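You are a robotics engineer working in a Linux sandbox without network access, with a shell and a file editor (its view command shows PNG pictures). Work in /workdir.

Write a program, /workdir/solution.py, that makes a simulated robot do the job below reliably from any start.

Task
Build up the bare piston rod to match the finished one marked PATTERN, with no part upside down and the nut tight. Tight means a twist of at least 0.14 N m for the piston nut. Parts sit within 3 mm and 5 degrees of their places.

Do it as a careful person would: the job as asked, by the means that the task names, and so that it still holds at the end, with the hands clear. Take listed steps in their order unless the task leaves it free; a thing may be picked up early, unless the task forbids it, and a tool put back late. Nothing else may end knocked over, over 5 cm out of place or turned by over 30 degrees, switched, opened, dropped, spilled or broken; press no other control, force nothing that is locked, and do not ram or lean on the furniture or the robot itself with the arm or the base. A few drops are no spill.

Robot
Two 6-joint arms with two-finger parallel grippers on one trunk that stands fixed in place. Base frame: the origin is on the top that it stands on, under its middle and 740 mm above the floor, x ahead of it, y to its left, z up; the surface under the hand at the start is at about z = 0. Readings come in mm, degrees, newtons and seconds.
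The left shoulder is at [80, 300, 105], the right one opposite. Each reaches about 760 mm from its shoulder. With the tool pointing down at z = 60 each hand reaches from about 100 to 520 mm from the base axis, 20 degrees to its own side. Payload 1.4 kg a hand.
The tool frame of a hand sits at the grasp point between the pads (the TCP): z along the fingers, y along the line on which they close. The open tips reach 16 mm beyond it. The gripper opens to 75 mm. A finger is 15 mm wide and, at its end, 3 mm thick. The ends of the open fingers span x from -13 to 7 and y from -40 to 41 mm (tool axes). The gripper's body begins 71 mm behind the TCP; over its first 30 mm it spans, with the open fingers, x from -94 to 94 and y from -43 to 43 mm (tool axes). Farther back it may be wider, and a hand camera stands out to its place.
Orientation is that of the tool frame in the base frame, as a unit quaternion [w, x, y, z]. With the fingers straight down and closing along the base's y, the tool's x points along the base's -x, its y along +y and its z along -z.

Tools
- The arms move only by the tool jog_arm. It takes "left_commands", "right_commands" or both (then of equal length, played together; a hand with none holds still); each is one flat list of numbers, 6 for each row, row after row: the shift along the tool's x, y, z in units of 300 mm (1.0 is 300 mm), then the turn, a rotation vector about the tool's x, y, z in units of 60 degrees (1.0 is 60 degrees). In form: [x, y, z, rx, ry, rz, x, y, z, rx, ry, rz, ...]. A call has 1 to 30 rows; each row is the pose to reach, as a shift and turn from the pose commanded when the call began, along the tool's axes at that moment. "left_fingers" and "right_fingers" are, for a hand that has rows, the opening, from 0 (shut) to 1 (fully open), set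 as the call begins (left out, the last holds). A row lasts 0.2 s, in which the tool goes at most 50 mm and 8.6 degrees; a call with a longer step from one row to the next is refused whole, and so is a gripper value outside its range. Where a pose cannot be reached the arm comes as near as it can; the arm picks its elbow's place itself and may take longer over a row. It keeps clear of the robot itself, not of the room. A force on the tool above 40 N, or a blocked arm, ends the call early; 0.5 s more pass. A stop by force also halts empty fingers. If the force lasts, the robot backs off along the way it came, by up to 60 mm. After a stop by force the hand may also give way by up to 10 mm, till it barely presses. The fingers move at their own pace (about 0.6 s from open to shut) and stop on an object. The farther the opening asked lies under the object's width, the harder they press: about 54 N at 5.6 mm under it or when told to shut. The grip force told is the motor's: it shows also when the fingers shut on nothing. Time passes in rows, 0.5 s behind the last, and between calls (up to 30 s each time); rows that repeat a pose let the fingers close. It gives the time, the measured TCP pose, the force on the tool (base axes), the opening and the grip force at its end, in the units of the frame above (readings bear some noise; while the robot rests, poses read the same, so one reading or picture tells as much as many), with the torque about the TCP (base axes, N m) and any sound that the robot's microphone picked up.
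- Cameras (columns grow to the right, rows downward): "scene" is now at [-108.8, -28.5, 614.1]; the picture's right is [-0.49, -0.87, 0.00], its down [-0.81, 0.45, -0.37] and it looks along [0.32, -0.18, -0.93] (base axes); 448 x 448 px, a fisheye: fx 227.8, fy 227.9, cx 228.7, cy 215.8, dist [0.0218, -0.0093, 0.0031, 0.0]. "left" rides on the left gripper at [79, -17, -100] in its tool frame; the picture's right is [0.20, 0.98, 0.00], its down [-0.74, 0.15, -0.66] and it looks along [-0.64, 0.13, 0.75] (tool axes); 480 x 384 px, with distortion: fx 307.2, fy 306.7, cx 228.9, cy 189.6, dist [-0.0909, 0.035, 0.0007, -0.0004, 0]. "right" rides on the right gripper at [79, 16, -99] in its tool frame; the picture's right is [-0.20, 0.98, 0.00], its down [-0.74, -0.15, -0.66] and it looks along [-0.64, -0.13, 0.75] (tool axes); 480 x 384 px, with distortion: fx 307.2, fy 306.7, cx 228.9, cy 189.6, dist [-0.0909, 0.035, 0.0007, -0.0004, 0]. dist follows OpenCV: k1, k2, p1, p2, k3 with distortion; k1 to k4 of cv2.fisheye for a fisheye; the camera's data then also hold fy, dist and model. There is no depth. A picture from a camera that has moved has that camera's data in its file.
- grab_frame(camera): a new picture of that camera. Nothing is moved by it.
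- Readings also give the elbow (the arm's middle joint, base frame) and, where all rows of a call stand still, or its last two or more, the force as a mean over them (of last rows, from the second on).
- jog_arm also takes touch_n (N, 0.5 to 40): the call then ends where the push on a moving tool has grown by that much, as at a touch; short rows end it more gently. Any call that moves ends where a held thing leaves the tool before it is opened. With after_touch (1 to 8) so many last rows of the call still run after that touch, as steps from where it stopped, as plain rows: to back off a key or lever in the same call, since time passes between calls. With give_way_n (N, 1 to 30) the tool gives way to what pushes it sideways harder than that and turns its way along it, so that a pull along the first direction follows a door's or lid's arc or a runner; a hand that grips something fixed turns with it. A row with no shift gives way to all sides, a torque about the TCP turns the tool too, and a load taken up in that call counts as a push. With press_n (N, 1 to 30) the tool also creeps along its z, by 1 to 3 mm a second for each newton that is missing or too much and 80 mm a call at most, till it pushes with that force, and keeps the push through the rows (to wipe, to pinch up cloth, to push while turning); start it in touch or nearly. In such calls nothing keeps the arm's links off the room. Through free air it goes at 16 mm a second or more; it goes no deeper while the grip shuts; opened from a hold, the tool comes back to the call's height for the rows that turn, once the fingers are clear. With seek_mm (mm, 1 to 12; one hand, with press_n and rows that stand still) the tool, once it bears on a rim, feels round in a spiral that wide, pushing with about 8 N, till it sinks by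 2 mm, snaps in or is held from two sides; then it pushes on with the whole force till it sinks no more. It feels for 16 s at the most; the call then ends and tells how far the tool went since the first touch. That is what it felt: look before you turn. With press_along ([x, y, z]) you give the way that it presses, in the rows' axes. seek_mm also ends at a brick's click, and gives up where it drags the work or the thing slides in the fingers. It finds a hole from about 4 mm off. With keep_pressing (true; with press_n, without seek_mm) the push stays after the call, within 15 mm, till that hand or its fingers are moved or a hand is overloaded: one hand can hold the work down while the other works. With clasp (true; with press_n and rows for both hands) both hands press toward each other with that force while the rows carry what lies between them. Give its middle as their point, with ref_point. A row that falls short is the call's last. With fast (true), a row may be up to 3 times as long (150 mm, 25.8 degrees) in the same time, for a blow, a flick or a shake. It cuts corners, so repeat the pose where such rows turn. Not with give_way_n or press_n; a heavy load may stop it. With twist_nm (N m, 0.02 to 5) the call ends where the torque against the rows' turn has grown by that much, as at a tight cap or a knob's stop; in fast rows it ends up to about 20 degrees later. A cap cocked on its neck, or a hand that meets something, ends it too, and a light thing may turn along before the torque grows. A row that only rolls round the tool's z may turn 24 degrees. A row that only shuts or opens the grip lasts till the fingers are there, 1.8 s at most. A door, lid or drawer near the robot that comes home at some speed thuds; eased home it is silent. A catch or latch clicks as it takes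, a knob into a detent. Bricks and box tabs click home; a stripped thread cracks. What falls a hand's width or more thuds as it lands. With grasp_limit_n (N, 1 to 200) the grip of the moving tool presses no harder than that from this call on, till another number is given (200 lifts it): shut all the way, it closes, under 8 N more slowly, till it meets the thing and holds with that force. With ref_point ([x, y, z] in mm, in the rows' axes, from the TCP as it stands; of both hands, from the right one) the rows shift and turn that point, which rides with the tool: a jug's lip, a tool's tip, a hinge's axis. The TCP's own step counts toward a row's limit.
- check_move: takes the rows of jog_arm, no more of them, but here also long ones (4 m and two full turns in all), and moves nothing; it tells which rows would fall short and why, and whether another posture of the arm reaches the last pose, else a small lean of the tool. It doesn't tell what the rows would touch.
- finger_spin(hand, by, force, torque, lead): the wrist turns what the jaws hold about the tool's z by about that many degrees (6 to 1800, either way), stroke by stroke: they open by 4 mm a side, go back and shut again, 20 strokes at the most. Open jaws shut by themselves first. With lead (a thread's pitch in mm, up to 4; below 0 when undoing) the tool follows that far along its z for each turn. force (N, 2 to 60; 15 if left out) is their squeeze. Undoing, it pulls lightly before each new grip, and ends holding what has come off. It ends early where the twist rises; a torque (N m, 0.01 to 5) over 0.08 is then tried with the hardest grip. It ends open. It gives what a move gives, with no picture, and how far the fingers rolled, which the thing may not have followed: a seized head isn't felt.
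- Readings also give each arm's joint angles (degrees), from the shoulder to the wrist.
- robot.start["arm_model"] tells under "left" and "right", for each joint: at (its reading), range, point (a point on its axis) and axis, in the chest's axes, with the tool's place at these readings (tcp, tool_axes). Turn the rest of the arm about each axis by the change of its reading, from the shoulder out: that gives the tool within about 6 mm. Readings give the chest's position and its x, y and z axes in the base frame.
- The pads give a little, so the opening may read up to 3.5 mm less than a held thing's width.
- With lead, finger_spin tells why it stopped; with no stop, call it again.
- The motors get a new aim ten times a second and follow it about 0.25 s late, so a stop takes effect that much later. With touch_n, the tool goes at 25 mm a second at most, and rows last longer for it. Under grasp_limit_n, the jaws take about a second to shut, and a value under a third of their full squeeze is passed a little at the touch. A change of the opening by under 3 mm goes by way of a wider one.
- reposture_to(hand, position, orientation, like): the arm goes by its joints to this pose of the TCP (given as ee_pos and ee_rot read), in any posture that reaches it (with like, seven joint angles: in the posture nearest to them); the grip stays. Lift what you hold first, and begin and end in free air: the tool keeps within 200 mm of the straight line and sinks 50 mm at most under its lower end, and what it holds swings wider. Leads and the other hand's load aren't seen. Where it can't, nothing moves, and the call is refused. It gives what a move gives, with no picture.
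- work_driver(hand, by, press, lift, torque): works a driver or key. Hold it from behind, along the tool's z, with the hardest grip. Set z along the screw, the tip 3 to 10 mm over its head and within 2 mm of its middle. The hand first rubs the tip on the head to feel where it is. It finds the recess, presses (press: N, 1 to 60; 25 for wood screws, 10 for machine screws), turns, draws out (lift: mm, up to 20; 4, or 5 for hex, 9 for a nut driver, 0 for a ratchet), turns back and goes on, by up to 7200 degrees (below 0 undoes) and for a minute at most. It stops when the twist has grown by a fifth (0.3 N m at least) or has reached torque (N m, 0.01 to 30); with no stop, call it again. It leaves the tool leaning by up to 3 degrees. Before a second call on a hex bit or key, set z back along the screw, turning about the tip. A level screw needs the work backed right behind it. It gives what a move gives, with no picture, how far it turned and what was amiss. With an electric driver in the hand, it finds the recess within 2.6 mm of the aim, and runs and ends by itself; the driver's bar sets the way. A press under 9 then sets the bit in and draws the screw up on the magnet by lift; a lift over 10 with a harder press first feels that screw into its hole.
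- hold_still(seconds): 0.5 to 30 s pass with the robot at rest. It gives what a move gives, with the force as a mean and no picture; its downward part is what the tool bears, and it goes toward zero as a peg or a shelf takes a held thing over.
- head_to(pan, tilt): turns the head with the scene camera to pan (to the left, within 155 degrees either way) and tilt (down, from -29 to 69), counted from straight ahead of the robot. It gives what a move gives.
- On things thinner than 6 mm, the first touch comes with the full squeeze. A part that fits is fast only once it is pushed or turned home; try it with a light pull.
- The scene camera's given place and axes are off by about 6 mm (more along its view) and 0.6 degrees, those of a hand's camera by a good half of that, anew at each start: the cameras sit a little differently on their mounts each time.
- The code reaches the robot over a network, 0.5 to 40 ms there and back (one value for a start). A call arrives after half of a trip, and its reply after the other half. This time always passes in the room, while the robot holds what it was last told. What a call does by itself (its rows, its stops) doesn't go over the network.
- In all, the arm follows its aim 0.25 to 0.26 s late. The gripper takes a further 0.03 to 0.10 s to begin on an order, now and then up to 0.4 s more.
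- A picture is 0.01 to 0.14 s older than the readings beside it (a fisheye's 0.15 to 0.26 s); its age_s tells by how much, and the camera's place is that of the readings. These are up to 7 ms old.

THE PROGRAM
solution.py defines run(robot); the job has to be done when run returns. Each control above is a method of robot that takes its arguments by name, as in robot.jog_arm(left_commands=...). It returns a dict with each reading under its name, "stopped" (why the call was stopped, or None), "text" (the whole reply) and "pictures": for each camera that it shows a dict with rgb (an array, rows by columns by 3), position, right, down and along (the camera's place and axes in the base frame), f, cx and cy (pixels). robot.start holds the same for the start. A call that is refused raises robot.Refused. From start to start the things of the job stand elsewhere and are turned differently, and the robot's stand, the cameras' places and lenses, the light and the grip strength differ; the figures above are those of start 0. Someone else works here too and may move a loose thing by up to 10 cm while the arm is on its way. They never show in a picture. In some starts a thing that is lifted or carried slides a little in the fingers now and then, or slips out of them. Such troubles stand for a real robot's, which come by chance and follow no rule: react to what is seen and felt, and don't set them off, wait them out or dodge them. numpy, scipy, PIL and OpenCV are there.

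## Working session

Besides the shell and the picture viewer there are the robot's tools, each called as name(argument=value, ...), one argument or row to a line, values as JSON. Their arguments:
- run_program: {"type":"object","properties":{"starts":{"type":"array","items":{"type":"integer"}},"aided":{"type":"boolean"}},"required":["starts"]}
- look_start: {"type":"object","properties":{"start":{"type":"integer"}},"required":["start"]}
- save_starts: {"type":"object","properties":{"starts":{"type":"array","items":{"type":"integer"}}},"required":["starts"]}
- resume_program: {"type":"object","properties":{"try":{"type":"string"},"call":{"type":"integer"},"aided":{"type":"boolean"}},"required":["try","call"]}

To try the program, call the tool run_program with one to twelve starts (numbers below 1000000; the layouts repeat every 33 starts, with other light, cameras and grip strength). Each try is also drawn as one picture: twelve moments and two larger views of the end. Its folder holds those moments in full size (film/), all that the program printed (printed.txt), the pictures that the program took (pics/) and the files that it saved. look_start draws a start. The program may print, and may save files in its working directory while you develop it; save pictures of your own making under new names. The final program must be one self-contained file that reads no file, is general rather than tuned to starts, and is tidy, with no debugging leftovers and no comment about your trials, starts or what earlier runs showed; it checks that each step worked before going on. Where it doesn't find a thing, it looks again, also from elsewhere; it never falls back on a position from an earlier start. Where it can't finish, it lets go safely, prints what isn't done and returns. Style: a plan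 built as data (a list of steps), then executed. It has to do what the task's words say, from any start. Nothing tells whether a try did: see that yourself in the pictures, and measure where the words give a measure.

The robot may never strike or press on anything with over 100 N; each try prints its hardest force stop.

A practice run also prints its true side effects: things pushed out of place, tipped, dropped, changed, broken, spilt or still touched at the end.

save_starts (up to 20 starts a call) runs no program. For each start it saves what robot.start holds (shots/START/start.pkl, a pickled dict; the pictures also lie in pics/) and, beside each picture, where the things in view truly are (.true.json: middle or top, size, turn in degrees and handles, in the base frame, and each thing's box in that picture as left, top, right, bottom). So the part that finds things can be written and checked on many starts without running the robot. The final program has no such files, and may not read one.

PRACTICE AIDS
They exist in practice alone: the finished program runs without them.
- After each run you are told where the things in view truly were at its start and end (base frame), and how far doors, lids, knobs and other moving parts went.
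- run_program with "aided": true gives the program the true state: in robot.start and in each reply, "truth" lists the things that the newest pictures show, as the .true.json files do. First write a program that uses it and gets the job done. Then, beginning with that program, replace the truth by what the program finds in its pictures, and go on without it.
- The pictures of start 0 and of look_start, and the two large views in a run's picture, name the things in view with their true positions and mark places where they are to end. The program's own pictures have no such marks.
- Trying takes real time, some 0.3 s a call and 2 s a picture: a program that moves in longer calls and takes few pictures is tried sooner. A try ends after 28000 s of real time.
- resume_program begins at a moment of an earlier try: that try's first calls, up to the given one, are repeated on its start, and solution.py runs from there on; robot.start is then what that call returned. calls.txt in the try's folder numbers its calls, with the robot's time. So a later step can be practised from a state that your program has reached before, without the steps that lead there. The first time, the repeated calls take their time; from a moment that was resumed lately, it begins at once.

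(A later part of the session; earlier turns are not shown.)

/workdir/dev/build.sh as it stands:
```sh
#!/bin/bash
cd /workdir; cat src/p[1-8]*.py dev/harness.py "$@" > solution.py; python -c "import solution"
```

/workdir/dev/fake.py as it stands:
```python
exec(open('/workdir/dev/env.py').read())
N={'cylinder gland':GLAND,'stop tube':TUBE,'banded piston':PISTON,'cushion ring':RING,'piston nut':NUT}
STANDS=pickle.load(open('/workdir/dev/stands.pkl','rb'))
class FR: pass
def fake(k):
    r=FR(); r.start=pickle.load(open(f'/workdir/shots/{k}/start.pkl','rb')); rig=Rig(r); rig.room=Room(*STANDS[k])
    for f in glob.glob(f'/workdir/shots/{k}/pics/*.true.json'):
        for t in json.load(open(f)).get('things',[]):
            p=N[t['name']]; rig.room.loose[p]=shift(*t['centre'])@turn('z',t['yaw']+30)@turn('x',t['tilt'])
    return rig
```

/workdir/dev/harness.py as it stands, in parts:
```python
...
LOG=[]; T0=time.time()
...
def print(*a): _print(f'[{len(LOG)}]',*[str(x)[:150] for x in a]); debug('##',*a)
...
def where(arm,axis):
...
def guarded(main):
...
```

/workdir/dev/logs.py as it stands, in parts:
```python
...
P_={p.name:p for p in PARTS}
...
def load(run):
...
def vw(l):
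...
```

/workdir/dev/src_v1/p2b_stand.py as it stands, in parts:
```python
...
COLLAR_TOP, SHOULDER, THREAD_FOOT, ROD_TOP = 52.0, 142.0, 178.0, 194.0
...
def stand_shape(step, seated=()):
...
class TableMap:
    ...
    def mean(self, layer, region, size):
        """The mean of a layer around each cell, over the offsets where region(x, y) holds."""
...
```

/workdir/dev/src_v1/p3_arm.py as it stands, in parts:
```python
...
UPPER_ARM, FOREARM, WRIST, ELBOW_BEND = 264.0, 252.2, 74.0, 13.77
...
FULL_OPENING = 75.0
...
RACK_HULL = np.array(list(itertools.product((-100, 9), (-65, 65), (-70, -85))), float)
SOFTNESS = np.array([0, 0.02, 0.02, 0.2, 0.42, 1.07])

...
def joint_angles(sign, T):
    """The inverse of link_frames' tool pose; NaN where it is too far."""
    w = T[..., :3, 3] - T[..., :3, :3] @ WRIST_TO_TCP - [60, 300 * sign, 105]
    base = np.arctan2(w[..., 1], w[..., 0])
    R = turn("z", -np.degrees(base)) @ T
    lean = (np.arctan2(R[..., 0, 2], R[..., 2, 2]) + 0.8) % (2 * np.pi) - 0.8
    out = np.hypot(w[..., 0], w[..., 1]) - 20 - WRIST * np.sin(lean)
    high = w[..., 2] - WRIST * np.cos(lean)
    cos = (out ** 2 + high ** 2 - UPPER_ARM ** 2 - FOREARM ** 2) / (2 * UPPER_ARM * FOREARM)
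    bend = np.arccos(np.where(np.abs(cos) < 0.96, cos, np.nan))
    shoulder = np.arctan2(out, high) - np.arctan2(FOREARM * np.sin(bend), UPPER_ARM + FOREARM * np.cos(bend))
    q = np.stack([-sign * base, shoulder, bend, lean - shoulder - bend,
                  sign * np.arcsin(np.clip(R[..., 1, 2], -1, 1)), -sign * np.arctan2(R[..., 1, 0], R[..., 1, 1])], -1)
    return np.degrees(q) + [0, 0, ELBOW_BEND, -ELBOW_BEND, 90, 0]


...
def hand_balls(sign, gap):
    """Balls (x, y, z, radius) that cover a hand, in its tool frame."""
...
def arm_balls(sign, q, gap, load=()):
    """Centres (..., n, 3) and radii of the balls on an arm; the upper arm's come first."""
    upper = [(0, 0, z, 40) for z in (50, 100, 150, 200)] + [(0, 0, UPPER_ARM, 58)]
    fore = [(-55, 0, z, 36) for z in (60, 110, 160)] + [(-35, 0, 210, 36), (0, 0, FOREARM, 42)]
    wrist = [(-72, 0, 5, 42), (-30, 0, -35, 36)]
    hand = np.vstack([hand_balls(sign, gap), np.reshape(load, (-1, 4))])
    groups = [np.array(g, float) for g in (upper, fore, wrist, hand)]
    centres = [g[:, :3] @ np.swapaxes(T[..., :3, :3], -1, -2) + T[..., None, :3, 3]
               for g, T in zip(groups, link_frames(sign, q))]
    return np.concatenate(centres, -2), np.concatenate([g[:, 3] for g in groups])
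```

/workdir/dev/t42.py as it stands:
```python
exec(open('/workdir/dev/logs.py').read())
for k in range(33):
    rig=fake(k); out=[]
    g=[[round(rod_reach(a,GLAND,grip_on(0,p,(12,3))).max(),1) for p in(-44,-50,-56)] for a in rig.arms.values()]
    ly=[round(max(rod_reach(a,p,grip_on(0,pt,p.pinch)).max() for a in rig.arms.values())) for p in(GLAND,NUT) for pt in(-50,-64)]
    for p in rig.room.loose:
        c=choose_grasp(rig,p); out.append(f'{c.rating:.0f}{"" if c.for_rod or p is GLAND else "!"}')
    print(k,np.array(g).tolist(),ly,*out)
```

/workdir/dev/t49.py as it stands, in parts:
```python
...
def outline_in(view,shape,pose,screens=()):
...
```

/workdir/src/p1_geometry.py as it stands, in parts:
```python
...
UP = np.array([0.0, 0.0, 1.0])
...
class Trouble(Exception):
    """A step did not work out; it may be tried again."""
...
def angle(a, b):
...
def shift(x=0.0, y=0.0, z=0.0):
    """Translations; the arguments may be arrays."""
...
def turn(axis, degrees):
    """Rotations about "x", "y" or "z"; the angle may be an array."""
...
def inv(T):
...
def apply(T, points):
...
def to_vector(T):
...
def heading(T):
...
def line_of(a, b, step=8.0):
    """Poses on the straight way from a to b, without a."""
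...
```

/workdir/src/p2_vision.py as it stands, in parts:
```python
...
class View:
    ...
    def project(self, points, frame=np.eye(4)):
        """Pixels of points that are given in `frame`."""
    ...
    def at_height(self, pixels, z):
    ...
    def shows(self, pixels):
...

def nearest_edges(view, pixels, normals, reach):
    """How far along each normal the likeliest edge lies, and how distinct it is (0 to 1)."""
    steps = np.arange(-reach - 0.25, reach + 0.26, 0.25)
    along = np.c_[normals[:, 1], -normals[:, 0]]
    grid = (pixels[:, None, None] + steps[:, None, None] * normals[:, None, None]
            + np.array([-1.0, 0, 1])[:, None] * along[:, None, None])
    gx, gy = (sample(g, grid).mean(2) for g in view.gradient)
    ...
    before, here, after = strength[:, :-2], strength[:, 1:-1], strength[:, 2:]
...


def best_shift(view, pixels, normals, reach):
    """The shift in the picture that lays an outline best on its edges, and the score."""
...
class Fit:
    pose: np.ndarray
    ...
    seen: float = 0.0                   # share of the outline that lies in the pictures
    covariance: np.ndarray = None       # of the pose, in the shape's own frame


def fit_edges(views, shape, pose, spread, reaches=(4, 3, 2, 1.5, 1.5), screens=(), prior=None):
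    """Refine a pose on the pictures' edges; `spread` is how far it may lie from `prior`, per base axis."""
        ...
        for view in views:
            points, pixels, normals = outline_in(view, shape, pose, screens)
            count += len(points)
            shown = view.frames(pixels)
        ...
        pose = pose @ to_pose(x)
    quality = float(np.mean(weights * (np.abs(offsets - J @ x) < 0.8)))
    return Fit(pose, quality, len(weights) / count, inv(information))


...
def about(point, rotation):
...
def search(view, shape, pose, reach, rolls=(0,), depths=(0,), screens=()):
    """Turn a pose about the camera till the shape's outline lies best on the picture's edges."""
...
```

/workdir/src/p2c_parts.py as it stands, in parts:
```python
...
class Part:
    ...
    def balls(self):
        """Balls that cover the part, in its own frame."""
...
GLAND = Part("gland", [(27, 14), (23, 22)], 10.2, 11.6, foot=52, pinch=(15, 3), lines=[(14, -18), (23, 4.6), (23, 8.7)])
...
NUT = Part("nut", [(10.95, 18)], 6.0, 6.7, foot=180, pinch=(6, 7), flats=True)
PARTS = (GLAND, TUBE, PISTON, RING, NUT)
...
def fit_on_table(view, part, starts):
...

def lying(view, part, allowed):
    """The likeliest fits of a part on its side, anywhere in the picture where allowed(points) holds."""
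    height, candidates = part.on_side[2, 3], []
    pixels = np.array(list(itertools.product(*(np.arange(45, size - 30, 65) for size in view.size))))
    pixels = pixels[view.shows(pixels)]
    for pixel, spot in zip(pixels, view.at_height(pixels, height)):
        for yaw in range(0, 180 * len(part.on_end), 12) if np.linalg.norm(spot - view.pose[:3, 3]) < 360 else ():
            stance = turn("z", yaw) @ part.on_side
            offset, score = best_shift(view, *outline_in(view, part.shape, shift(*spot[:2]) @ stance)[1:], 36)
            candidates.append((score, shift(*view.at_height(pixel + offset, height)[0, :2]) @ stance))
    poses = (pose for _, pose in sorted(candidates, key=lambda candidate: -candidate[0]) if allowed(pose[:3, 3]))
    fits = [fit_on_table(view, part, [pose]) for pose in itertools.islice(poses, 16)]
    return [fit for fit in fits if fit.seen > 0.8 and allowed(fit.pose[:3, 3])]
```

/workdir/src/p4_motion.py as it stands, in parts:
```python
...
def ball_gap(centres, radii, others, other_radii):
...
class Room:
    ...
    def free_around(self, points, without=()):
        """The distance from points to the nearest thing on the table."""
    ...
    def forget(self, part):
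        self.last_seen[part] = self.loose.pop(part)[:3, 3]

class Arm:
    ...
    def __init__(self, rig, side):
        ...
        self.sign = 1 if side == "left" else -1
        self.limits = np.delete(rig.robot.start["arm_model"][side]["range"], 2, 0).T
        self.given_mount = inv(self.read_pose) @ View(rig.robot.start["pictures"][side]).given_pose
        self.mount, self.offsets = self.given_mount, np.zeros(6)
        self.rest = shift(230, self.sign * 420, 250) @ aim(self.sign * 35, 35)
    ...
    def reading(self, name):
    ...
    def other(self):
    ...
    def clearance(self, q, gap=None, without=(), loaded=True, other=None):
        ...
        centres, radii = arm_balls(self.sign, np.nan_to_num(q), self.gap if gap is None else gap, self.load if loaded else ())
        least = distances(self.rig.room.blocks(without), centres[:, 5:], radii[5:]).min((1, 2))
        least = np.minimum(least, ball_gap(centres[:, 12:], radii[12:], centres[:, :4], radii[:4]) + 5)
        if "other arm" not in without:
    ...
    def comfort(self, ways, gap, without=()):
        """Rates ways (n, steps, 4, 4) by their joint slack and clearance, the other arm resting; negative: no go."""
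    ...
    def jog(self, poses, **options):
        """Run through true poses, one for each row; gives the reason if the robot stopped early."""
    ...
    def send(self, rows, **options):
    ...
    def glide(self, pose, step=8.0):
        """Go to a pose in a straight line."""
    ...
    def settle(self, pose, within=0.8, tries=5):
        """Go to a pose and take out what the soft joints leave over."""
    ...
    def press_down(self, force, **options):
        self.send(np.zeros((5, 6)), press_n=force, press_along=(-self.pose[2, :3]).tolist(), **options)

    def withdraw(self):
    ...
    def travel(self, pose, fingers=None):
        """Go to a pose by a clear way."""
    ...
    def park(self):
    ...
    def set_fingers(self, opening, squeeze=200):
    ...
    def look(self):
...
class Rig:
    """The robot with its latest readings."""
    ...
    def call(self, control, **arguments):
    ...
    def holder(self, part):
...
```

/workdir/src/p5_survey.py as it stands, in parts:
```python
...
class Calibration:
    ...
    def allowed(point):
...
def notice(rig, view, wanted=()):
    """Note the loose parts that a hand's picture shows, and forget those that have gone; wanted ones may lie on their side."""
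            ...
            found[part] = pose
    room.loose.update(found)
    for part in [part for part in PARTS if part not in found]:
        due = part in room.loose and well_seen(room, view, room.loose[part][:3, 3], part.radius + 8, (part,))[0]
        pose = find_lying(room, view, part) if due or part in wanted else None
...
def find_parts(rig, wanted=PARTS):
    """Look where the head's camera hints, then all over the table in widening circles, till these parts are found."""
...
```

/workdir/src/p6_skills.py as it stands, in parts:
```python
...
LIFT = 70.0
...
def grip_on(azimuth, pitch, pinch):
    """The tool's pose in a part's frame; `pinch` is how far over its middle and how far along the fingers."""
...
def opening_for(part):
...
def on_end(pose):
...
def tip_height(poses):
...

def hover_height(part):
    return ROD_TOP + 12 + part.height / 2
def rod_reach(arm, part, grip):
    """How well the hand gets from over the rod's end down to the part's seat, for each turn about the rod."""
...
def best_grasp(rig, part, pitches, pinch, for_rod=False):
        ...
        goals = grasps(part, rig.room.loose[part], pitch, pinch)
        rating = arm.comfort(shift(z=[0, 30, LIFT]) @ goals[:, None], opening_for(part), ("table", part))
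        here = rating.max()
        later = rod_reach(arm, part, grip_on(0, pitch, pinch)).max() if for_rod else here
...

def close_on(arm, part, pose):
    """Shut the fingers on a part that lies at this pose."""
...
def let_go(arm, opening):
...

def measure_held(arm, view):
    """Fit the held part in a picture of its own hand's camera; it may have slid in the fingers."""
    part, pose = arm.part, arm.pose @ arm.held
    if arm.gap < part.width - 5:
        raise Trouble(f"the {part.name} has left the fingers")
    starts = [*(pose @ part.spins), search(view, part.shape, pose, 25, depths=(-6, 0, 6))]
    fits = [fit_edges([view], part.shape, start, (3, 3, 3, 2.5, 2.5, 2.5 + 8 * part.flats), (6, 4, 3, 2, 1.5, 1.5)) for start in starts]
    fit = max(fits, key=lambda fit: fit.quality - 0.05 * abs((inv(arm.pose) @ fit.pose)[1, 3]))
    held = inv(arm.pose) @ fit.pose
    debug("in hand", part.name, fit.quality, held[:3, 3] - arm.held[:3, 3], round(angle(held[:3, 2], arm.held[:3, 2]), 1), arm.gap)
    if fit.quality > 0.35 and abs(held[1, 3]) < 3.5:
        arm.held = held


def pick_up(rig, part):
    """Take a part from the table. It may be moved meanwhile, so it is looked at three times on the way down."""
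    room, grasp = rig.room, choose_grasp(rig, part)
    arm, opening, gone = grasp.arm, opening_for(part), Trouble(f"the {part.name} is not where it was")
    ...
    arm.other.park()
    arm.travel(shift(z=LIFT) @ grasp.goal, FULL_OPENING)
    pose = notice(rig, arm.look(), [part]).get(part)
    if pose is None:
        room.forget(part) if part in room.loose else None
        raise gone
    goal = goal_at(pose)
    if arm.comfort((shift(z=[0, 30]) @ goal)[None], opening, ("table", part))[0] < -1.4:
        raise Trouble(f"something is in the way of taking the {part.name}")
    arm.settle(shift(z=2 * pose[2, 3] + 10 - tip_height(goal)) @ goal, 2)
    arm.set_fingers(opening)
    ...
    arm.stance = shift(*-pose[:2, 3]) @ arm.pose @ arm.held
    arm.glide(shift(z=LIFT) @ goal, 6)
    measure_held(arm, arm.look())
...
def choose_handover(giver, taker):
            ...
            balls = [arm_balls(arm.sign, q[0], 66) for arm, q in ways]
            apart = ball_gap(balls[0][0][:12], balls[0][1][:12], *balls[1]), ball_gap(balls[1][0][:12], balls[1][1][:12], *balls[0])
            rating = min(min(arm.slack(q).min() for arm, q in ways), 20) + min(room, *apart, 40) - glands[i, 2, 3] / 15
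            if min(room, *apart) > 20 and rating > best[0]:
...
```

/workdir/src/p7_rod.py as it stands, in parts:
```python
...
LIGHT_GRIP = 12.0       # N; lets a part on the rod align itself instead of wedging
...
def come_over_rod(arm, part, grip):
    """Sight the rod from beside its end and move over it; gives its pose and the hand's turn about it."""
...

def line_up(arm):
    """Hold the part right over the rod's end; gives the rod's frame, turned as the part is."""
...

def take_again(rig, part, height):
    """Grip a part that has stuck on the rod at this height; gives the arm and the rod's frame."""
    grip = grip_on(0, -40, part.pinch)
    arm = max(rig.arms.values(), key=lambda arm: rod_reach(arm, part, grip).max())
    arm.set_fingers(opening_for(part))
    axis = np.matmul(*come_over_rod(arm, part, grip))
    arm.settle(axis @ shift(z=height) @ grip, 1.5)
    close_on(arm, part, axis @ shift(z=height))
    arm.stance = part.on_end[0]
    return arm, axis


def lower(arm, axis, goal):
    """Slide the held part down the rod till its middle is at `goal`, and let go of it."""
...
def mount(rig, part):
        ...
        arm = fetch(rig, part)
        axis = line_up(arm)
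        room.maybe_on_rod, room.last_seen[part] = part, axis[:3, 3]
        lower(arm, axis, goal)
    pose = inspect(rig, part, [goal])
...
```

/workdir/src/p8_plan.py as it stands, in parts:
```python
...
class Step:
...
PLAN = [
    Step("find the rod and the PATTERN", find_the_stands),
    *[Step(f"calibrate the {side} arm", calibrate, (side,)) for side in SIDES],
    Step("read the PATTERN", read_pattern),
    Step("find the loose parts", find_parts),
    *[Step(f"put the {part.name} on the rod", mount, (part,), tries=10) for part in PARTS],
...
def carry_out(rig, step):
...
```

```bash
cd /workdir && cp -r src dev/src_v2 && cat > dev/ed.py <<'E'
def sub(name,old,new,count=1):
    import glob
    p=glob.glob(f'/workdir/src/{name}*.py')[0]; s=open(p).read()
    assert s.count(old)>=1,(name,old[:60]); assert count!=1 or s.count(old)==1,('many',old[:60])
    open(p,'w').write(s.replace(old,new))
def swap(name,head,new):
    """replace the def/class starting with head (up to the next def at the same indent)"""
    import glob,re
    p=glob.glob(f'/workdir/src/{name}*.py')[0]; s=open(p).read(); i=s.index(head); ind=len(head)-len(head.lstrip())
    m=re.search(r'\n\n\n\S' if ind==0 else r'\n\n {0,%d}\S'%ind,s[i:]); j=i+m.start() if m else len(s.rstrip('\n'))
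    open(p,'w').write(s[:i]+new.strip('\n')+s[j:])
E
python - <<'E'
import sys; sys.path.insert(0,'dev')
from ed import *
sub('p2_','''def nearest_edges(''','''def uncrowded(view, pose, points, pixels, normals):
    """An outline without the edges that run close beside nearer ones, and would be mistaken for them."""
    depth, apart = apply(inv(view.pose) @ pose, points)[:, 2], pixels - pixels[:, None]
    across = np.abs((apart * normals[:, None]).sum(2))
    beside = (across < 3) & ((apart ** 2).sum(2) - across ** 2 < 12) & (np.abs(normals @ normals.T) > 0.9)
    alone = ~(beside & (depth < depth[:, None] - 2)).any(1)
    return points[alone], pixels[alone], normals[alone]


def nearest_edges(''')
sub('p2_','''            points, pixels, normals = outline_in(view, shape, pose, screens)
            count''','''            outline = outline_in(view, shape, pose, screens)
            points, pixels, normals = uncrowded(view, pose, *outline) if shape.bore else outline
            count''')
sub('p2_','''    covariance: np.ndarray = None ''','''    support: float = 0.0                # outline points on an edge, less a share of those that are not
    covariance: np.ndarray = None ''')
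sub('p2_','''    quality = float(np.mean(weights * (np.abs(offsets - J @ x) < 0.8)))
    return Fit(pose, quality, len(weights) / count, inv(information))''','''    misses = np.abs(offsets - J @ x) / 0.8
    return Fit(pose, float(np.mean(weights * (misses < 1))), len(weights) / count,
               float(np.sum(weights * np.exp(-misses ** 2) - 0.2)), inv(information))''')
sub('p2c','''def lying(''','''def slid_to_edges(view, part, pose, reach):
    """A pose on the table, shifted so that the part's outline lies best on the picture's edges; with the score."""
    offset, score = best_shift(view, *outline_in(view, part.shape, pose)[1:], reach)
    return score, shift(*view.at_height(view.project(pose[:3, 3]) + offset, pose[2, 3])[0] - pose[:3, 3]) @ pose


def lying(''')
swap('p2c','def lying(','''
def lying(view, part, allowed):
    """The likeliest fits of a part on its side, anywhere in the picture where allowed(points) holds."""
    pixels = np.array(list(itertools.product(*(np.arange(45, size - 30, 65) for size in view.size))))
    spots = view.at_height(pixels[view.shows(pixels)], part.on_side[2, 3])
    candidates = [slid_to_edges(view, part, shift(*spot[:2]) @ turn("z", yaw) @ part.on_side, 36)
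                  for spot in spots if np.linalg.norm(spot - view.pose[:3, 3]) < 360
                  for yaw in range(0, 180 * len(part.on_end), 12)]
    poses = (pose for _, pose in sorted(candidates, key=lambda candidate: -candidate[0]) if allowed(pose[:3, 3]))
    fits = [fit_on_table(view, part, [pose]) for pose in itertools.islice(poses, 16)]
    return [fit for fit in fits if fit.seen > 0.8 and allowed(fit.pose[:3, 3])]
''')
sub('p3_','np.abs(cos) < 0.96','np.abs(cos) < 1')
sub('p3_','''SOFTNESS =''','''LEAST_ELBOW = 30.0
UPPER_BALLS, LINK_BALLS = 5, 16
SOFTNESS =''')
sub('p3_','''    fore = [(-55, 0, z, 36) for z in (60, 110, 160)] + [(-35, 0, 210, 36), (0, 0, FOREARM, 42)]
''','''    fore = [(x, 0, z, 38) for x in (-53, 0) for z in (60, 110, 160)] + [(x, 0, 205, 38) for x in (-35, 0)] + [(0, 0, FOREARM, 42)]
''')
sub('p3_',"the upper arm's come first","those of the upper arm first, those of the hand last")
sub('p4_','''centres[:, 5:], radii[5:]''','''centres[:, UPPER_BALLS:], radii[UPPER_BALLS:]''')
sub('p4_','''centres[:, 12:], radii[12:]''','''centres[:, LINK_BALLS:], radii[LINK_BALLS:]''')
sub('p4_','''["range"], 2, 0).T
''','''["range"], 2, 0).T
        self.limits[0, 2] = LEAST_ELBOW
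''')
sub('p4_','''        self.send(np.zeros((5, 6)), press_n=force, press_along=(-self.pose[2, :3]).tolist(), **options)
''','''        """Press straight down, then ease off so that the arm does not spring."""
        down = (-self.pose[2, :3]).tolist()
        self.send(np.zeros((5, 6)), press_n=force, press_along=down, **options)
        debug("      pressed", self.pose[:3, 3], self.reading("force"), (self.rig.state["stopped"] or "")[27:90])
        self.send(np.zeros((8, 6)), press_n=1, press_along=down)
        debug("      eased", self.pose[:3, 3], self.reading("force"))
''')
sub('p5_','''    room.loose.update(found)
    for part in [part for part in PARTS if part not in found]:
        due =''','''    for part in [part for part in room.loose if part not in found and view.shows(view.project(room.loose[part][:3, 3]))]:
        fit = fit_on_table(view, part, [room.loose[part], slid_to_edges(view, part, room.loose[part], 20)[1]])
        debug("still there", part.name, fit.quality, fit.seen, (fit.pose - room.loose[part])[:3, 3])
        if fit.quality > 0.45 and fit.seen > 0.7:
            found[part] = fit.pose
    room.loose.update(found)
    for part in [part for part in PARTS if part not in found]:
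        due =''')
sub('p6_','''def hover_height(''','''def raised(poses, heights):
    """Tool poses lifted off the table: straight up, or back along the fingers where the camera hangs under them."""
    ways = np.where(poses[..., 2:3, 0] < 0, poses[..., :3, 2] / poses[..., 2:3, 2], UP)
    return shift(*np.moveaxis(ways * np.asarray(heights)[..., None], -1, 0)) @ poses


def hover_height(''')
sub('p6_','''        rating = arm.comfort(shift(z=[0, 30, LIFT]) @ goals[:, None], opening_for(part), ("table", part))
''','''        rating = arm.comfort(raised(goals[:, None], [0, 30, LIFT]), opening_for(part), ("table", part))
        rating *= rig.rng.uniform(0.9, 1, len(rating))
''')
swap('p6_','def close_on(','''
def between_pads(arm, part, held):
    """A part's pose in the tool frame as the shut pads make it; the gap tells whether a nut is held by its corners."""
    lean = np.degrees(np.arctan2(held[0, 2], held[2, 2]))
    return shift(held[0, 3], 0, held[2, 3]) @ turn("y", lean) @ turn("z", 30 * (arm.gap > part.width + 0.7))


def close_on(arm, part, pose):
    """Shut the fingers on a part that lies at this pose."""
    held = inv(arm.pose) @ pose
    if held[2, 2] > 0 and part is not GLAND:
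        held = held @ turn("x", 180)
    width = 2 * part.radius if held[2, 2] > 0.5 else part.width
    arm.set_fingers(0)
    if not width - 5 < arm.gap < width + 3.5:
        raise Trouble(f"the fingers missed the {part.name}")
    arm.part, arm.held = part, between_pads(arm, part, held)
''')
swap('p6_','def measure_held(','''
def measure_held(arm, view):
    """Fit the held part in a picture of its own hand's camera; it may have slid or swung in the fingers."""
    part, held, options = arm.part, between_pads(arm, arm.part, arm.held), []
    if arm.gap < part.width - 5:
        raise Trouble(f"the {part.name} has left the fingers")
    for lean in range(-21, 22, 3):
        pose = arm.pose @ about(held[:3, 3], turn("y", lean)) @ held
        slide = search(view, part.shape, pose, 30, depths=(-8, -4, 0, 4, 8)) - pose
        fit = fit_edges([view], part.shape, shift(*slide[:3, 3]) @ pose, (3, 3, 3, 0.3, 0.3, 0.3), (3, 2, 1.5, 1.5))
        held_so = inv(arm.pose) @ fit.pose
        options.append((fit.support * (0.86 if lean else 1) * (fit.quality > 0.4 and abs(held_so[1, 3]) < 3.5), held_so))
    support, held = max(options, key=lambda option: option[0])
    debug("in hand", part.name, support, options[7][0], held[:3, 3] - arm.held[:3, 3], round(angle(held[:3, 2], arm.held[:3, 2]), 1), arm.gap, tr(arm.rig, part))
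    if support > 0:
        arm.held = held
''')
sub('p6_','''    arm.travel(shift(z=LIFT) @ grasp.goal, FULL_OPENING)
    pose = notice(rig, arm.look(), [part]).get(part)
    if pose is None:
        room.forget(part) if part in room.loose else None
        raise gone
''','''    arm.travel(raised(grasp.goal, LIFT), FULL_OPENING)
    pose = notice(rig, arm.look(), [part]).get(part)
    if pose is None:
        room.forget(part)
        raise gone
''')
sub('p4_','''        self.last_seen[part] = self.loose.pop(part)[:3, 3]''','''        if part in self.loose:
            self.last_seen[part] = self.loose.pop(part)[:3, 3]''')
sub('p6_','''(shift(z=[0, 30]) @ goal)[None]''','''raised(goal, [0, 30])[None]''')
sub('p6_','''arm.settle(shift(z=2 * pose[2, 3] + 10 - tip_height(goal)) @ goal, 2)''','''arm.settle(raised(goal, 2 * pose[2, 3] + 10 - tip_height(goal)), 2)''')
sub('p6_','''    arm.glide(shift(z=LIFT) @ goal, 6)''','''    arm.glide(raised(goal, LIFT), 6)''')
sub('p6_','''            apart = ball_gap(balls[0][0][:12], balls[0][1][:12], *balls[1]), ball_gap(balls[1][0][:12], balls[1][1][:12], *balls[0])
''','''            apart = [ball_gap(centres[:LINK_BALLS], radii[:LINK_BALLS], *other) for (centres, radii), other in (balls, balls[::-1])]
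''')
swap('p7_','def line_up(','''
def sight_past_load(arm, stand):
    """Measure the held part and, in the same picture, the stand under it; gives the stand's pose."""
    view = arm.look()
    measure_held(arm, view)
    fit = fit_edges([view], stand_shape(3, arm.rig.room.seated), stand, (2, 2, 1, 0.5, 0.5, 0.5), (5, 4, 3, 2, 1.5),
                    [(arm.part.shape, arm.pose @ arm.held)])
    debug("again", fit.quality, to_vector(inv(stand @ shift(z=ROD_TOP)) @ fit.pose @ shift(z=ROD_TOP)), where(arm, fit.pose))
    return fit.pose if fit.quality > 0.3 else stand


def line_up(arm):
    """Hold the part right over the rod's end; gives the stand's pose and the part's turn about the rod."""
    part = arm.part
    stand, spin = come_over_rod(arm, part, inv(arm.held))
    arm.settle(stand @ spin @ shift(z=hover_height(part) - 7) @ inv(arm.held), 1.2)
    stand = sight_past_load(arm, stand)
    arm.settle(stand @ spin @ shift(z=hover_height(part) - 9) @ inv(arm.held), 0.6)
    return stand, spin
''')
swap('p7_','def take_again(','''
def take_again(rig, part, height):
    """Grip a part that has stuck on the rod at this height; gives the arm, the stand's pose and the part's turn."""
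    grip = grip_on(0, -40, part.pinch)
    arm = max(rig.arms.values(), key=lambda arm: rod_reach(arm, part, grip).max())
    arm.set_fingers(opening_for(part))
    stand, spin = come_over_rod(arm, part, grip)
    arm.settle(stand @ spin @ shift(z=height) @ grip, 1.5)
    close_on(arm, part, stand @ spin @ shift(z=height))
    arm.stance = part.on_end[0]
    return arm, stand, spin
''')
swap('p7_','def lower(','''
def lower(arm, stand, spin, goal):
    """Slide the held part down the rod till its middle is at `goal`, and let go of it."""
    def height():
        return (inv(stand) @ arm.pose @ arm.held)[2, 3]

    def at(z):
        return stand @ spin @ shift(z=z) @ inv(arm.held)

    def push_to(z, force):
        stopped = arm.jog(line_of(arm.pose, at(z), 3), touch_n=force)
        debug("   push", z - goal, height() - goal, where(arm, stand @ spin), arm.reading("force"), (stopped or "")[27:62], tr(arm.rig, part))
        return stopped

    part = arm.part
    ledge = part.ledge + part.height / 2
    past = ledge - min(3, 0.6 * (ledge - goal))
    for z in np.arange(ledge + 3, height() - 4, 11)[::-1]:
        if push_to(z, 12):
            break
    for attempt in range(4 if part is NUT else 6):
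        if height() < past:
            break
        if attempt % 2:
            arm.press_down(8, seek_mm=3 if part is NUT else 4)
            debug("   seek", height() - goal, where(arm, stand @ spin), arm.reading("force"), tr(arm.rig, part))
        else:
            push_to(max(ledge - 10, goal - 2), 9)
    if height() > past:
        raise Trouble(f"the {part.name} does not go onto the rod")
    if part is NUT:
        seen = inv(sight_past_load(arm, stand)) @ arm.pose @ arm.held
        if np.linalg.norm(apply(seen, [0, 0, -part.height / 2])[:2]) > 1.8:
            raise Trouble("the nut is not over the rod's middle")
    elif height() > goal + 5:
        arm.set_fingers(0, LIGHT_GRIP)
        arm.glide(at(height()))
        for _ in range(3):
            if push_to(goal - 1, 14) and height() > goal + 5:
                arm.press_down(12)
                debug("   press", height() - goal, where(arm, stand @ spin), arm.reading("force"), tr(arm.rig, part))
            if height() < goal + 5:
                break
            measure_held(arm, arm.look())
    let_go(arm, part.width + 12)
    debug("   let go", height() - goal, arm.reading("force"), tr(arm.rig, part))
    arm.glide(at(hover_height(part)))
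''')
sub('p7_','''        axis = line_up(arm)
        room.maybe_on_rod, room.last_seen[part] = part, axis[:3, 3]
        lower(arm, axis, goal)''','''        stand, spin = line_up(arm)
        room.maybe_on_rod, room.last_seen[part] = part, stand[:3, 3]
        lower(arm, stand, spin, goal)''')
E
cat > dev/t50.py <<'E'
exec(open('/workdir/dev/logs.py').read())
D=pickle.load(open('/workdir/dev/held.pkl','rb'))
def debug(*a): global last; last=a
def tr(*a): return ''
class A: rig=None
R=[]
for s in D:
    a=A(); a.part=P_[s['part']]; a.held=s['held']
    for l in s['looks']:
        if l['where'] in('lower','set_down'): break
        a.pose,a.gap=l['tool'],l['gap']; measure_held(a,vw(l))
        if last[2]<=0: print('none',s['run'],s['part'],l['where'],l['i'])
        if l['where']=='line_up' and l['truth']:
            t=l['truth']['tilt']; e=angle((a.pose@a.held)[:3,2],UP); R.append((s['part'],abs(min(t,180-t)-e),s['run'][-2:],t,round(e,1),l['i'],last[2:6]))
for n in P_:
    print(n,'mean err',np.mean([r[1] for r in R if r[0]==n]).round(2))
    for r in R:
        if r[0]==n and r[1]>1.6: print('   ',r[2:])
E
python dev/t50.py
```

```text
gland mean err 0.8
    ('39', 8, 10.3, 93, (np.float64(90.07610905489484), np.float64(90.07610905489484), array([-1.95, -0.25,  1.74]), 0.0))
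    ('39', 9, 11.2, 98, (np.float64(101.20523790682509), np.float64(101.20523790682509), array([0.05, 0.04, 0.  ]), 0.1))
stop tube mean err 0.52
piston mean err 0.48
cushion ring mean err 0.4
    ('33', 0, 1.7, 213, (np.float64(33.42443980321816), np.float64(33.42443980321816), array([ 0.5 , -0.03, -0.83]), 0.0))
nut mean err 0.63
    ('38', 4, 1.7, 225, (np.float64(52.67242590776869), np.float64(52.67242590776869), array([-0.15, -0.05,  0.16]), 0.0))
    ('38', 3, 1.2, 228, (np.float64(49.22972270825915), np.float64(49.22972270825915), array([-0.32, -0.11,  0.4 ]), 0.0))
    ('43', 4, 1.4, 291, (np.float64(43.347776865579384), np.float64(43.347776865579384), array([-1.62, -0.06,  3.27]), 0.0))
```

```bash
cd /workdir && python dev/t42.py | awk '{$1=$1};1' | cut -c1-110 | awk '/!|-[0-9]| [0-5]( |$)/' ; cat > dev/t51.py <<'E'
exec(open('/workdir/dev/logs.py').read())
for gp in (-15,0,15,30):
  for dp in (-14,0,14):
    out=[]
    for sg in (1,-1):
      for cross in (90,-90):
        giver=turn('x',180)@grip_on(0,gp+dp,(11,4)); held=inv(giver)
        grip=grip_on(heading(inv(held)[:,[1]])-90+cross,-50,(12,3)); m=[]
        for back,gap in ((0,75),(14,75),(45,75)):
            a=hand_balls(sg,54); b=hand_balls(-sg,gap)
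            m.append(ball_gap(apply(giver,a[:,:3]),a[:,3],apply(shift(z=back)@grip,b[:,:3]),b[:,3]))
        a=hand_balls(sg,75); b=hand_balls(-sg,46)
        m+=[ball_gap(apply(giver@shift(z=-k),a[:,:3]),a[:,3],apply(grip,b[:,:3]),b[:,3]) for k in (0,15,30)]
        out.append(round(min(m),1))
    print(gp,dp,out)
E
python dev/t51.py | sed 's/np.float64//g'
```

```text
4 [[12.9, 13.0, 15.8], [14.2, 16.4, 16.6]] [16, 17, 17, 17] 19 14 14 10 3
7 [[12.9, 16.2, 17.1], [7.8, 9.0, 13.8]] [16, 17, 17, 17] 19 7 11 12 19!
9 [[14.9, 15.6, 14.9], [12.7, 12.8, 14.2]] [16, 17, 16, 17] 19 13 3 14 13
15 [[6.2, 6.6, 9.1], [12.7, 15.3, 17.1]] [15, 17, 17, 17] 19 12 12 4 12
18 [[-0.0, 6.7, 10.2], [11.9, 14.0, 15.4]] [14, 16, 15, 17] 19 9 8 10
19 [[-3.8, 5.8, 6.0], [12.2, 14.5, 16.5]] [14, 17, 16, 17] 19 12 12 9
21 [[10.3, 10.5, 14.9], [13.3, 15.6, 17.1]] [15, 17, 17, 17] 19 12 13 5
27 [[-3.2, 0.1, 7.2], [13.8, 16.1, 17.1]] [16, 17, 17, 17] 19 4 13 13 6
31 [[13.1, 16.0, 14.5], [14.4, 16.6, 17.1]] [16, 17, 17, 17] 19 10 14 15! 14
32 [[5.5, 5.8, 13.9], [8.7, 11.5, 13.3]] [11, 11, 13, 17] 19 3 7 5 6
-15 -14 [(14.0), (14.0), (14.0), (14.0)]
-15 0 [(14.7), (14.7), (14.7), (14.7)]
-15 14 [(15.9), (15.9), (15.9), (15.9)]
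0 -14 [(14.8), (14.8), (14.8), (14.8)]
0 0 [(16.0), (16.0), (16.0), (16.0)]
0 14 [(17.5), (17.5), (17.5), (17.5)]
15 -14 [(16.1), (16.1), (16.1), (16.1)]
15 0 [(17.4), (17.4), (17.4), (17.4)]
15 14 [(15.9), (15.9), (15.9), (15.9)]
30 -14 [(17.3), (17.3), (17.3), (17.3)]
30 0 [(15.8), (15.8), (15.8), (15.8)]
30 14 [(14.7), (14.7), (14.7), (14.7)]
```

```bash
cd /workdir && cat > dev/sab.py <<'E'
def lay_down(rig,part):
    if not rig.holder(part):
        find_parts(rig,[part]); pick_up(rig,part)
    arm=rig.holder(part); n=800; rng=np.random.default_rng(int(abs(rig.room.stand[0,3])*1000)+len(LOG))
    side=shift(z=part.radius+2)@turn('y',90)
    places=shift(rng.uniform(100,470,n),rng.uniform(-400,400,n))@turn('z',rng.uniform(0,360,n))@side@turn('z',180*rng.integers(0,2,n))
    rating=arm.comfort(shift(z=[0,30,LIFT])@(places@inv(arm.held))[:,None],opening_for(part),('table',))
    low=(places@inv(arm.held))[:,2,2]
    ok=(rating>3)&(rig.room.free_around(places[:,:3,3])>part.radius+20)&(low<-.2)
    place=places[np.flatnonzero(ok)[0]]; goal=place@inv(arm.held); goal=shift(z=max(0,3-tip_height(goal)))@goal
    arm.other.park(); arm.travel(shift(z=LIFT)@goal); arm.settle(goal,2); let_go(arm,opening_for(part)); arm.glide(shift(z=LIFT+20)@goal)
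    rig.call('hold_still',seconds=2); arm.look()
    rig.room.last_seen[part]=place[:3,3]+np.r_[rng.normal(size=2)*80,0]
    debug('laid',part.name,place[:3,3],tr(rig,part))
_main=run
def run(robot):
    rig=Rig(robot)
    for step in PLAN[:5]: assert carry_out(rig,step)
    k=int(abs(rig.room.stand[1,3])*997)%5
    for i,part in enumerate(PARTS):
        if (i-k)%5 in (0,1,3): carry_out(rig,Step('lay',lay_down,(part,)))
        if not carry_out(rig,PLAN[5+i]): return
    print('mounted all')
run=guarded(run)
E
dev/build.sh dev/sab.py
```

```text
(no output)
```

run_program(
  starts=[52,64,45,48,53,55,56,57,58,59,61,62],
  aided=true,
)

```text
start 52: the simulator could not run this start; take another

start 64: the program ran to its end; ended at 608 s after 325 calls; force stops 2, the hardest at 42 N; side effects: none; picture: runs/018_start64/film.png
truly, at the start (base frame, mm): cylinder gland middle [169.0, 161.0, 18.0], turned -77.0 degrees; stop tube middle [150.0, 67.0, 15.0], turned 98.0 degrees; banded piston middle [313.0, 99.0, 13.0], turned 66.0 degrees; cushion ring middle [94.0, 39.0, 6.0], turned 21.0 degrees; piston nut middle [379.0, -272.0, 9.0], turned -20.0 degrees
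truly, at the end (base frame, mm): cylinder gland middle [230.0, -25.0, 70.0], turned -47.0 degrees; stop tube middle [230.0, -25.0, 103.0], turned 104.0 degrees; banded piston middle [230.0, -25.0, 155.0], turned 53.0 degrees; cushion ring middle [230.0, -25.0, 174.0], turned -62.0 degrees; piston nut middle [230.0, -25.0, 200.0], turned -81.0 degrees
[64] lay: the right arm was stopped: stopped in row 5 (right hand): the arm was blocked (forearm on something outside); the commanded pose is now the measu
[68] lay: the robot refused a move: row 30 steps farther than a row can; nothing moved
[72] lay: the right arm was stopped: stopped in row 8 (right hand): the force on the tool passed its limit at 42 N (the readings are from after the stop); 
[76] lay: the right arm was stopped: stopped in row 5 (right hand): the force on the tool passed its limit at 41 N (the readings are from after the stop); 
[314] put the nut on the rod: the nut is not over the rod's middle
[318] put the nut on the rod: the right arm was stopped on its way: stopped in row 5 (right hand): the held thing left the tool; the commanded pose is now t
[325] mounted all
[325] calls 325 real 1161

start 45: the program ran to its end; ended at 147 s after 65 calls; force stops 0; side effects: rod gland is still touched; picture: runs/018_start45/film.png
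truly, at the start (base frame, mm): cylinder gland middle [297.0, 157.0, 18.0], turned -59.0 degrees; stop tube middle [259.0, -207.0, 15.0], turned -66.0 degrees; banded piston middle [514.0, 194.0, 13.0], turned 51.0 degrees; cushion ring middle [367.0, -46.0, 6.0], turned -21.0 degrees
truly, at the end (base frame, mm): cylinder gland middle [300.0, 210.0, 85.0], turned -58.0 degrees; stop tube middle [259.0, -207.0, 15.0], turned -66.0 degrees; banded piston middle [514.0, 194.0, 13.0], turned 51.0 degrees; cushion ring middle [367.0, -46.0, 6.0], turned -21.0 degrees
[65] CRASH IndexError('index 0 is out of bounds for axis 0 with size 0') [('run', 1819), ('run', 1854), ('carry_out', 1764), ('lay_down', 1843)]
[65] calls 65 real 216

start 48: the program ran to its end; ended at 1272 s after 565 calls; force stops 0; side effects: none; picture: runs/018_start48/film.png
truly, at the start (base frame, mm): cylinder gland middle [250.0, 69.0, 18.0], turned -94.0 degrees; stop tube middle [202.0, -85.0, 15.0], turned 7.0 degrees; banded piston middle [509.0, -159.0, 13.0], turned 37.0 degrees; cushion ring middle [353.0, -24.0, 6.0], turned -10.0 degrees; piston nut middle [249.0, -254.0, 9.0], turned -154.0 degrees
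truly, at the end (base frame, mm): cylinder gland middle [330.0, -125.0, 70.0], turned -176.0 degrees; stop tube middle [330.0, -125.0, 103.0], turned 7.0 degrees; banded piston middle [330.0, -125.0, 155.0], turned 37.0 degrees; cushion ring middle [330.0, -125.0, 174.0], turned -108.0 degrees; piston nut middle [216.0, 301.0, 10.0], turned -2.0 degrees
[61] put the gland on the rod: the left arm was stopped on its way: stopped in row 9 (left hand): the held thing left the tool; the commanded pose is now t
[278] lay: the right hand fell short by 7 mm
[282] lay: the right hand fell short by 7 mm
[286] lay: the right hand fell short by 7 mm
[290] lay: the right hand fell short by 9 mm
[291] put the nut on the rod: the right arm was stopped on its way: stopped in row 9 (right hand): the held thing left the tool; the commanded pose is now t
[318] put the nut on the rod: the right hand fell short by 6 mm
[327] put the nut on the rod: the right hand fell short by 5 mm
[335] put the nut on the rod: the right hand fell short by 7 mm
[351] put the nut on the rod: the left arm was stopped: stopped in row 11 (left hand): the held thing left the tool; the commanded pose is now the measured 
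[373] put the nut on the rod: the right hand fell short by 6 mm
[383] put the nut on the rod: the right hand fell short by 7 mm
[391] put the nut on the rod: the right hand fell short by 8 mm
[404] put the nut on the rod: the nut has left the fingers
[565] put the nut on the rod: not found: nut
[565] calls 565 real 2208

start 53: the program ran to its end; ended at 621 s after 354 calls; force stops 0; side effects: none; picture: runs/018_start53/film.png
truly, at the start (base frame, mm): cylinder gland middle [300.0, 69.0, 18.0], turned -68.0 degrees; stop tube middle [230.0, -168.0, 15.0], turned 65.0 degrees; banded piston middle [126.0, 18.0, 13.0], turned 134.0 degrees; cushion ring middle [399.0, 62.0, 6.0], turned -13.0 degrees; piston nut middle [366.0, -282.0, 9.0], turned 135.0 degrees
truly, at the end (base frame, mm): cylinder gland middle [230.0, -25.0, 70.0], turned -73.0 degrees; stop tube middle [231.0, -25.0, 103.0], turned 57.0 degrees; banded piston middle [230.0, -25.0, 155.0], turned -103.0 degrees; cushion ring middle [230.0, -25.0, 174.0], turned -7.0 degrees; piston nut middle [230.0, -25.0, 199.0], turned -66.0 degrees
[63] put the gland on the rod: the gland is not where it was
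[67] put the gland on the rod: the gland is not where it was
[354] mounted all
[354] calls 354 real 1158

start 55: the program ran to its end; ended at 593 s after 340 calls; force stops 0; side effects: none; picture: runs/018_start55/film.png
truly, at the start (base frame, mm): 
truly, at the end (base frame, mm): cylinder gland middle [330.0, 25.0, 70.0], turned 22.0 degrees; stop tube middle [330.0, 25.0, 103.0], turned 15.0 degrees; banded piston middle [330.0, 25.0, 155.0], turned 82.0 degrees; cushion ring middle [330.0, 25.0, 174.0], turned -112.0 degrees; piston nut middle [330.0, 25.0, 199.0], turned -11.0 degrees
[116] lay: the stop tube is not where it was
[121] lay: the stop tube is not where it was
[340] mounted all
[340] calls 340 real 1065

start 56: the program ran to its end; ended at 486 s after 121 calls; force stops 0; side effects: none; picture: runs/018_start56/film.png
truly, at the start (base frame, mm): cylinder gland middle [121.0, 166.0, 18.0], turned -18.0 degrees; stop tube middle [285.0, 139.0, 15.0], turned 26.0 degrees; banded piston middle [392.0, 68.0, 13.0], turned -23.0 degrees; cushion ring middle [197.0, -53.0, 6.0], turned -12.0 degrees; piston nut middle [418.0, -275.0, 9.0], turned -169.0 degrees
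truly, at the end (base frame, mm): cylinder gland middle [111.0, 89.0, 26.0], turned -38.0 degrees; stop tube middle [285.0, 139.0, 15.0], turned 26.0 degrees; banded piston middle [392.0, 68.0, 13.0], turned -23.0 degrees; cushion ring middle [197.0, -53.0, 6.0], turned -12.0 degrees
[70] lay: the gland has left the fingers
[110] lay: the left hand fell short by 64 mm
[111] lay: the left arm finds no clear way
[112] lay: the left arm finds no clear way
[112] put the gland on the rod: the left arm finds no clear way
[113] put the gland on the rod: the left arm finds no clear way
[114] put the gland on the rod: the left arm finds no clear way
[115] put the gland on the rod: the left arm finds no clear way
[116] put the gland on the rod: the left arm finds no clear way
[117] put the gland on the rod: the left arm finds no clear way
[118] put the gland on the rod: the left arm finds no clear way
[119] put the gland on the rod: the left arm finds no clear way
[120] put the gland on the rod: the left arm finds no clear way
[121] put the gland on the rod: the left arm finds no clear way
[121] calls 121 real 1394

start 57: the program ran to its end; ended at 1885 s after 653 calls; force stops 0; side effects: rod piston on the floor; picture: runs/018_start57/film.png
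truly, at the start (base frame, mm): cylinder gland middle [190.0, 172.0, 18.0], turned -63.0 degrees; stop tube middle [178.0, -86.0, 15.0], turned 106.0 degrees; banded piston middle [374.0, -29.0, 13.0], turned -18.0 degrees; cushion ring middle [227.0, 84.0, 6.0], turned -21.0 degrees; piston nut middle [77.0, 63.0, 9.0], turned -159.0 degrees
truly, at the end (base frame, mm): cylinder gland middle [280.0, 25.0, 70.0], turned 73.0 degrees; stop tube middle [280.0, 25.0, 103.0], turned 38.0 degrees; cushion ring middle [227.0, 84.0, 6.0], turned -21.0 degrees; stage chamber middle [210.0, -995.0, 19.0], turned -90.0 degrees
[57] put the gland on the rod: the gland is not where it was
[62] put the gland on the rod: the gland is not where it was
[380] put the piston on the rod: not found: piston
[430] put the piston on the rod: the right arm was stopped on its way: stopped in row 10 (right hand): the held thing left the tool; the commanded pose is n
[449] put the piston on the rod: the right arm was stopped: stopped in row 12 (right hand): the held thing left the tool; the commanded pose is now the meas
[470] put the piston on the rod: the left arm was stopped on its way: stopped in row 29 (left hand): the held thing left the tool; the commanded pose is now
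[653] put the piston on the rod: not found: piston
[653] CRASH KeyError('stage chamber') [('run', 1819), ('run', 1855), ('carry_out', 1768), ('tr', 1813)]
[653] calls 653 real 3324

start 58: the program ran to its end; ended at 6518 s after 1827 calls; force stops 0; side effects: none; picture: runs/018_start58/film.png
truly, at the start (base frame, mm): cylinder gland middle [149.0, 82.0, 18.0], turned -102.0 degrees; stop tube middle [383.0, -59.0, 15.0], turned 6.0 degrees; banded piston middle [148.0, -37.0, 13.0], turned -83.0 degrees; cushion ring middle [316.0, 236.0, 6.0], turned 143.0 degrees; piston nut middle [234.0, -165.0, 9.0], turned -51.0 degrees
truly, at the end (base frame, mm): cylinder gland middle [280.0, -25.0, 70.0], turned 118.0 degrees; stop tube middle [280.0, -25.0, 103.0], turned -128.0 degrees; banded piston middle [312.0, -339.0, 23.0], turned -110.0 degrees; cushion ring middle [316.0, 236.0, 6.0], turned 143.0 degrees; piston nut middle [234.0, -165.0, 9.0], turned -51.0 degrees
[188] lay: the right arm finds no clear way
[359] put the piston on the rod: not found: piston
[532] put the piston on the rod: not found: piston
[684] put the piston on the rod: not found: piston
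[846] put the piston on the rod: not found: piston
[1007] put the piston on the rod: not found: piston
[1159] put the piston on the rod: not found: piston
[1335] put the piston on the rod: not found: piston
[1498] put the piston on the rod: not found: piston
[1670] put the piston on the rod: not found: piston
[1827] put the piston on the rod: not found: piston
[1827] calls 1827 real 10478

start 59: the program ran to its end; ended at 149 s after 63 calls; force stops 0; side effects: rod gland is still touched; picture: runs/018_start59/film.png
truly, at the start (base frame, mm): cylinder gland middle [221.0, 173.0, 18.0], turned -62.0 degrees; stop tube middle [418.0, -44.0, 15.0], turned -44.0 degrees; banded piston middle [398.0, 132.0, 13.0], turned 178.0 degrees; cushion ring middle [250.0, 64.0, 6.0], turned 125.0 degrees
truly, at the end (base frame, mm): cylinder gland middle [221.0, 170.0, 87.0], turned -62.0 degrees; stop tube middle [418.0, -44.0, 15.0], turned -44.0 degrees; banded piston middle [398.0, 132.0, 13.0], turned 178.0 degrees; cushion ring middle [250.0, 64.0, 6.0], turned 125.0 degrees
[63] CRASH IndexError('index 0 is out of bounds for axis 0 with size 0') [('run', 1819), ('run', 1854), ('carry_out', 1764), ('lay_down', 1843)]
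[63] calls 63 real 215

start 61: the program ran to its end; ended at 685 s after 387 calls; force stops 3, the hardest at 45 N; side effects: none; picture: runs/018_start61/film.png
truly, at the start (base frame, mm): cylinder gland middle [423.0, 203.0, 18.0], turned -66.0 degrees; stop tube middle [361.0, -161.0, 15.0], turned -145.0 degrees; banded piston middle [202.0, -110.0, 13.0], turned -105.0 degrees; piston nut middle [278.0, -126.0, 9.0], turned -46.0 degrees
truly, at the end (base frame, mm): cylinder gland middle [380.0, 75.0, 70.0], turned -113.0 degrees; stop tube middle [380.0, 75.0, 103.0], turned 0.0 degrees; banded piston middle [380.0, 75.0, 155.0], turned -61.0 degrees; cushion ring middle [380.0, 75.0, 174.0], turned 59.0 degrees; piston nut middle [380.0, 75.0, 199.0], turned 25.0 degrees
[58] put the gland on the rod: the left arm was stopped: stopped in row 11 (left hand): the held thing left the tool; the commanded pose is now the measure
[121] lay: the stop tube is not where it was
[125] lay: the stop tube is not where it was
[140] lay: the right arm was stopped: stopped in row 9 (right hand): the force on the tool passed its limit at 42 N (the readings are from after the stop); 
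[145] lay: the right arm was stopped: stopped in row 9 (right hand): the force on the tool passed its limit at 45 N (the readings are from after the stop); 
[146] put the stop tube on the rod: the right arm was stopped on its way: stopped in row 27 (right hand): the force on the tool passed its limit at 45 N (th
[235] lay: the left arm was stopped on its way: stopped in row 9 (left hand): the held thing left the tool; the commanded pose is now the measured one
[280] put the cushion ring on the rod: the right arm was stopped on its way: stopped in row 22 (right hand): the held thing left the tool; the commanded pos
[387] mounted all
[387] calls 387 real 1160

start 62: the program ran to its end; ended at 1419 s after 389 calls; force stops 4, the hardest at 53 N; side effects: none; picture: runs/018_start62/film.png
truly, at the start (base frame, mm): cylinder gland middle [290.0, 208.0, 18.0], turned -81.0 degrees; stop tube middle [243.0, 49.0, 15.0], turned -101.0 degrees; banded piston middle [349.0, -197.0, 13.0], turned -79.0 degrees
truly, at the end (base frame, mm): cylinder gland middle [330.0, 25.0, 70.0], turned -52.0 degrees; stop tube middle [330.0, 25.0, 103.0], turned -90.0 degrees; banded piston middle [361.0, 271.0, 23.0], turned -46.0 degrees; cushion ring middle [444.0, 7.0, 6.0], turned -86.0 degrees; stage chamber middle [260.0, -995.0, 19.0], turned -90.0 degrees
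[71] lay: the right arm was stopped: stopped in row 8 (right hand): the force on the tool passed its limit at 52 N (the readings are from after the stop); 
[76] lay: the right arm was stopped: stopped in row 9 (right hand): the force on the tool passed its limit at 53 N (the readings are from after the stop); 
[81] lay: the right arm was stopped: stopped in row 8 (right hand): the force on the tool passed its limit at 41 N (the readings are from after the stop); 
[86] lay: the right arm was stopped: stopped in row 6 (right hand): the force on the tool passed its limit at 40 N (the readings are from after the stop); 
[242] put the piston on the rod: the left hand fell short by 406 mm
[389] put the piston on the rod: not found: piston
[389] CRASH KeyError('stage chamber') [('run', 1819), ('run', 1855), ('carry_out', 1768), ('tr', 1813)]
[389] calls 389 real 2938
```

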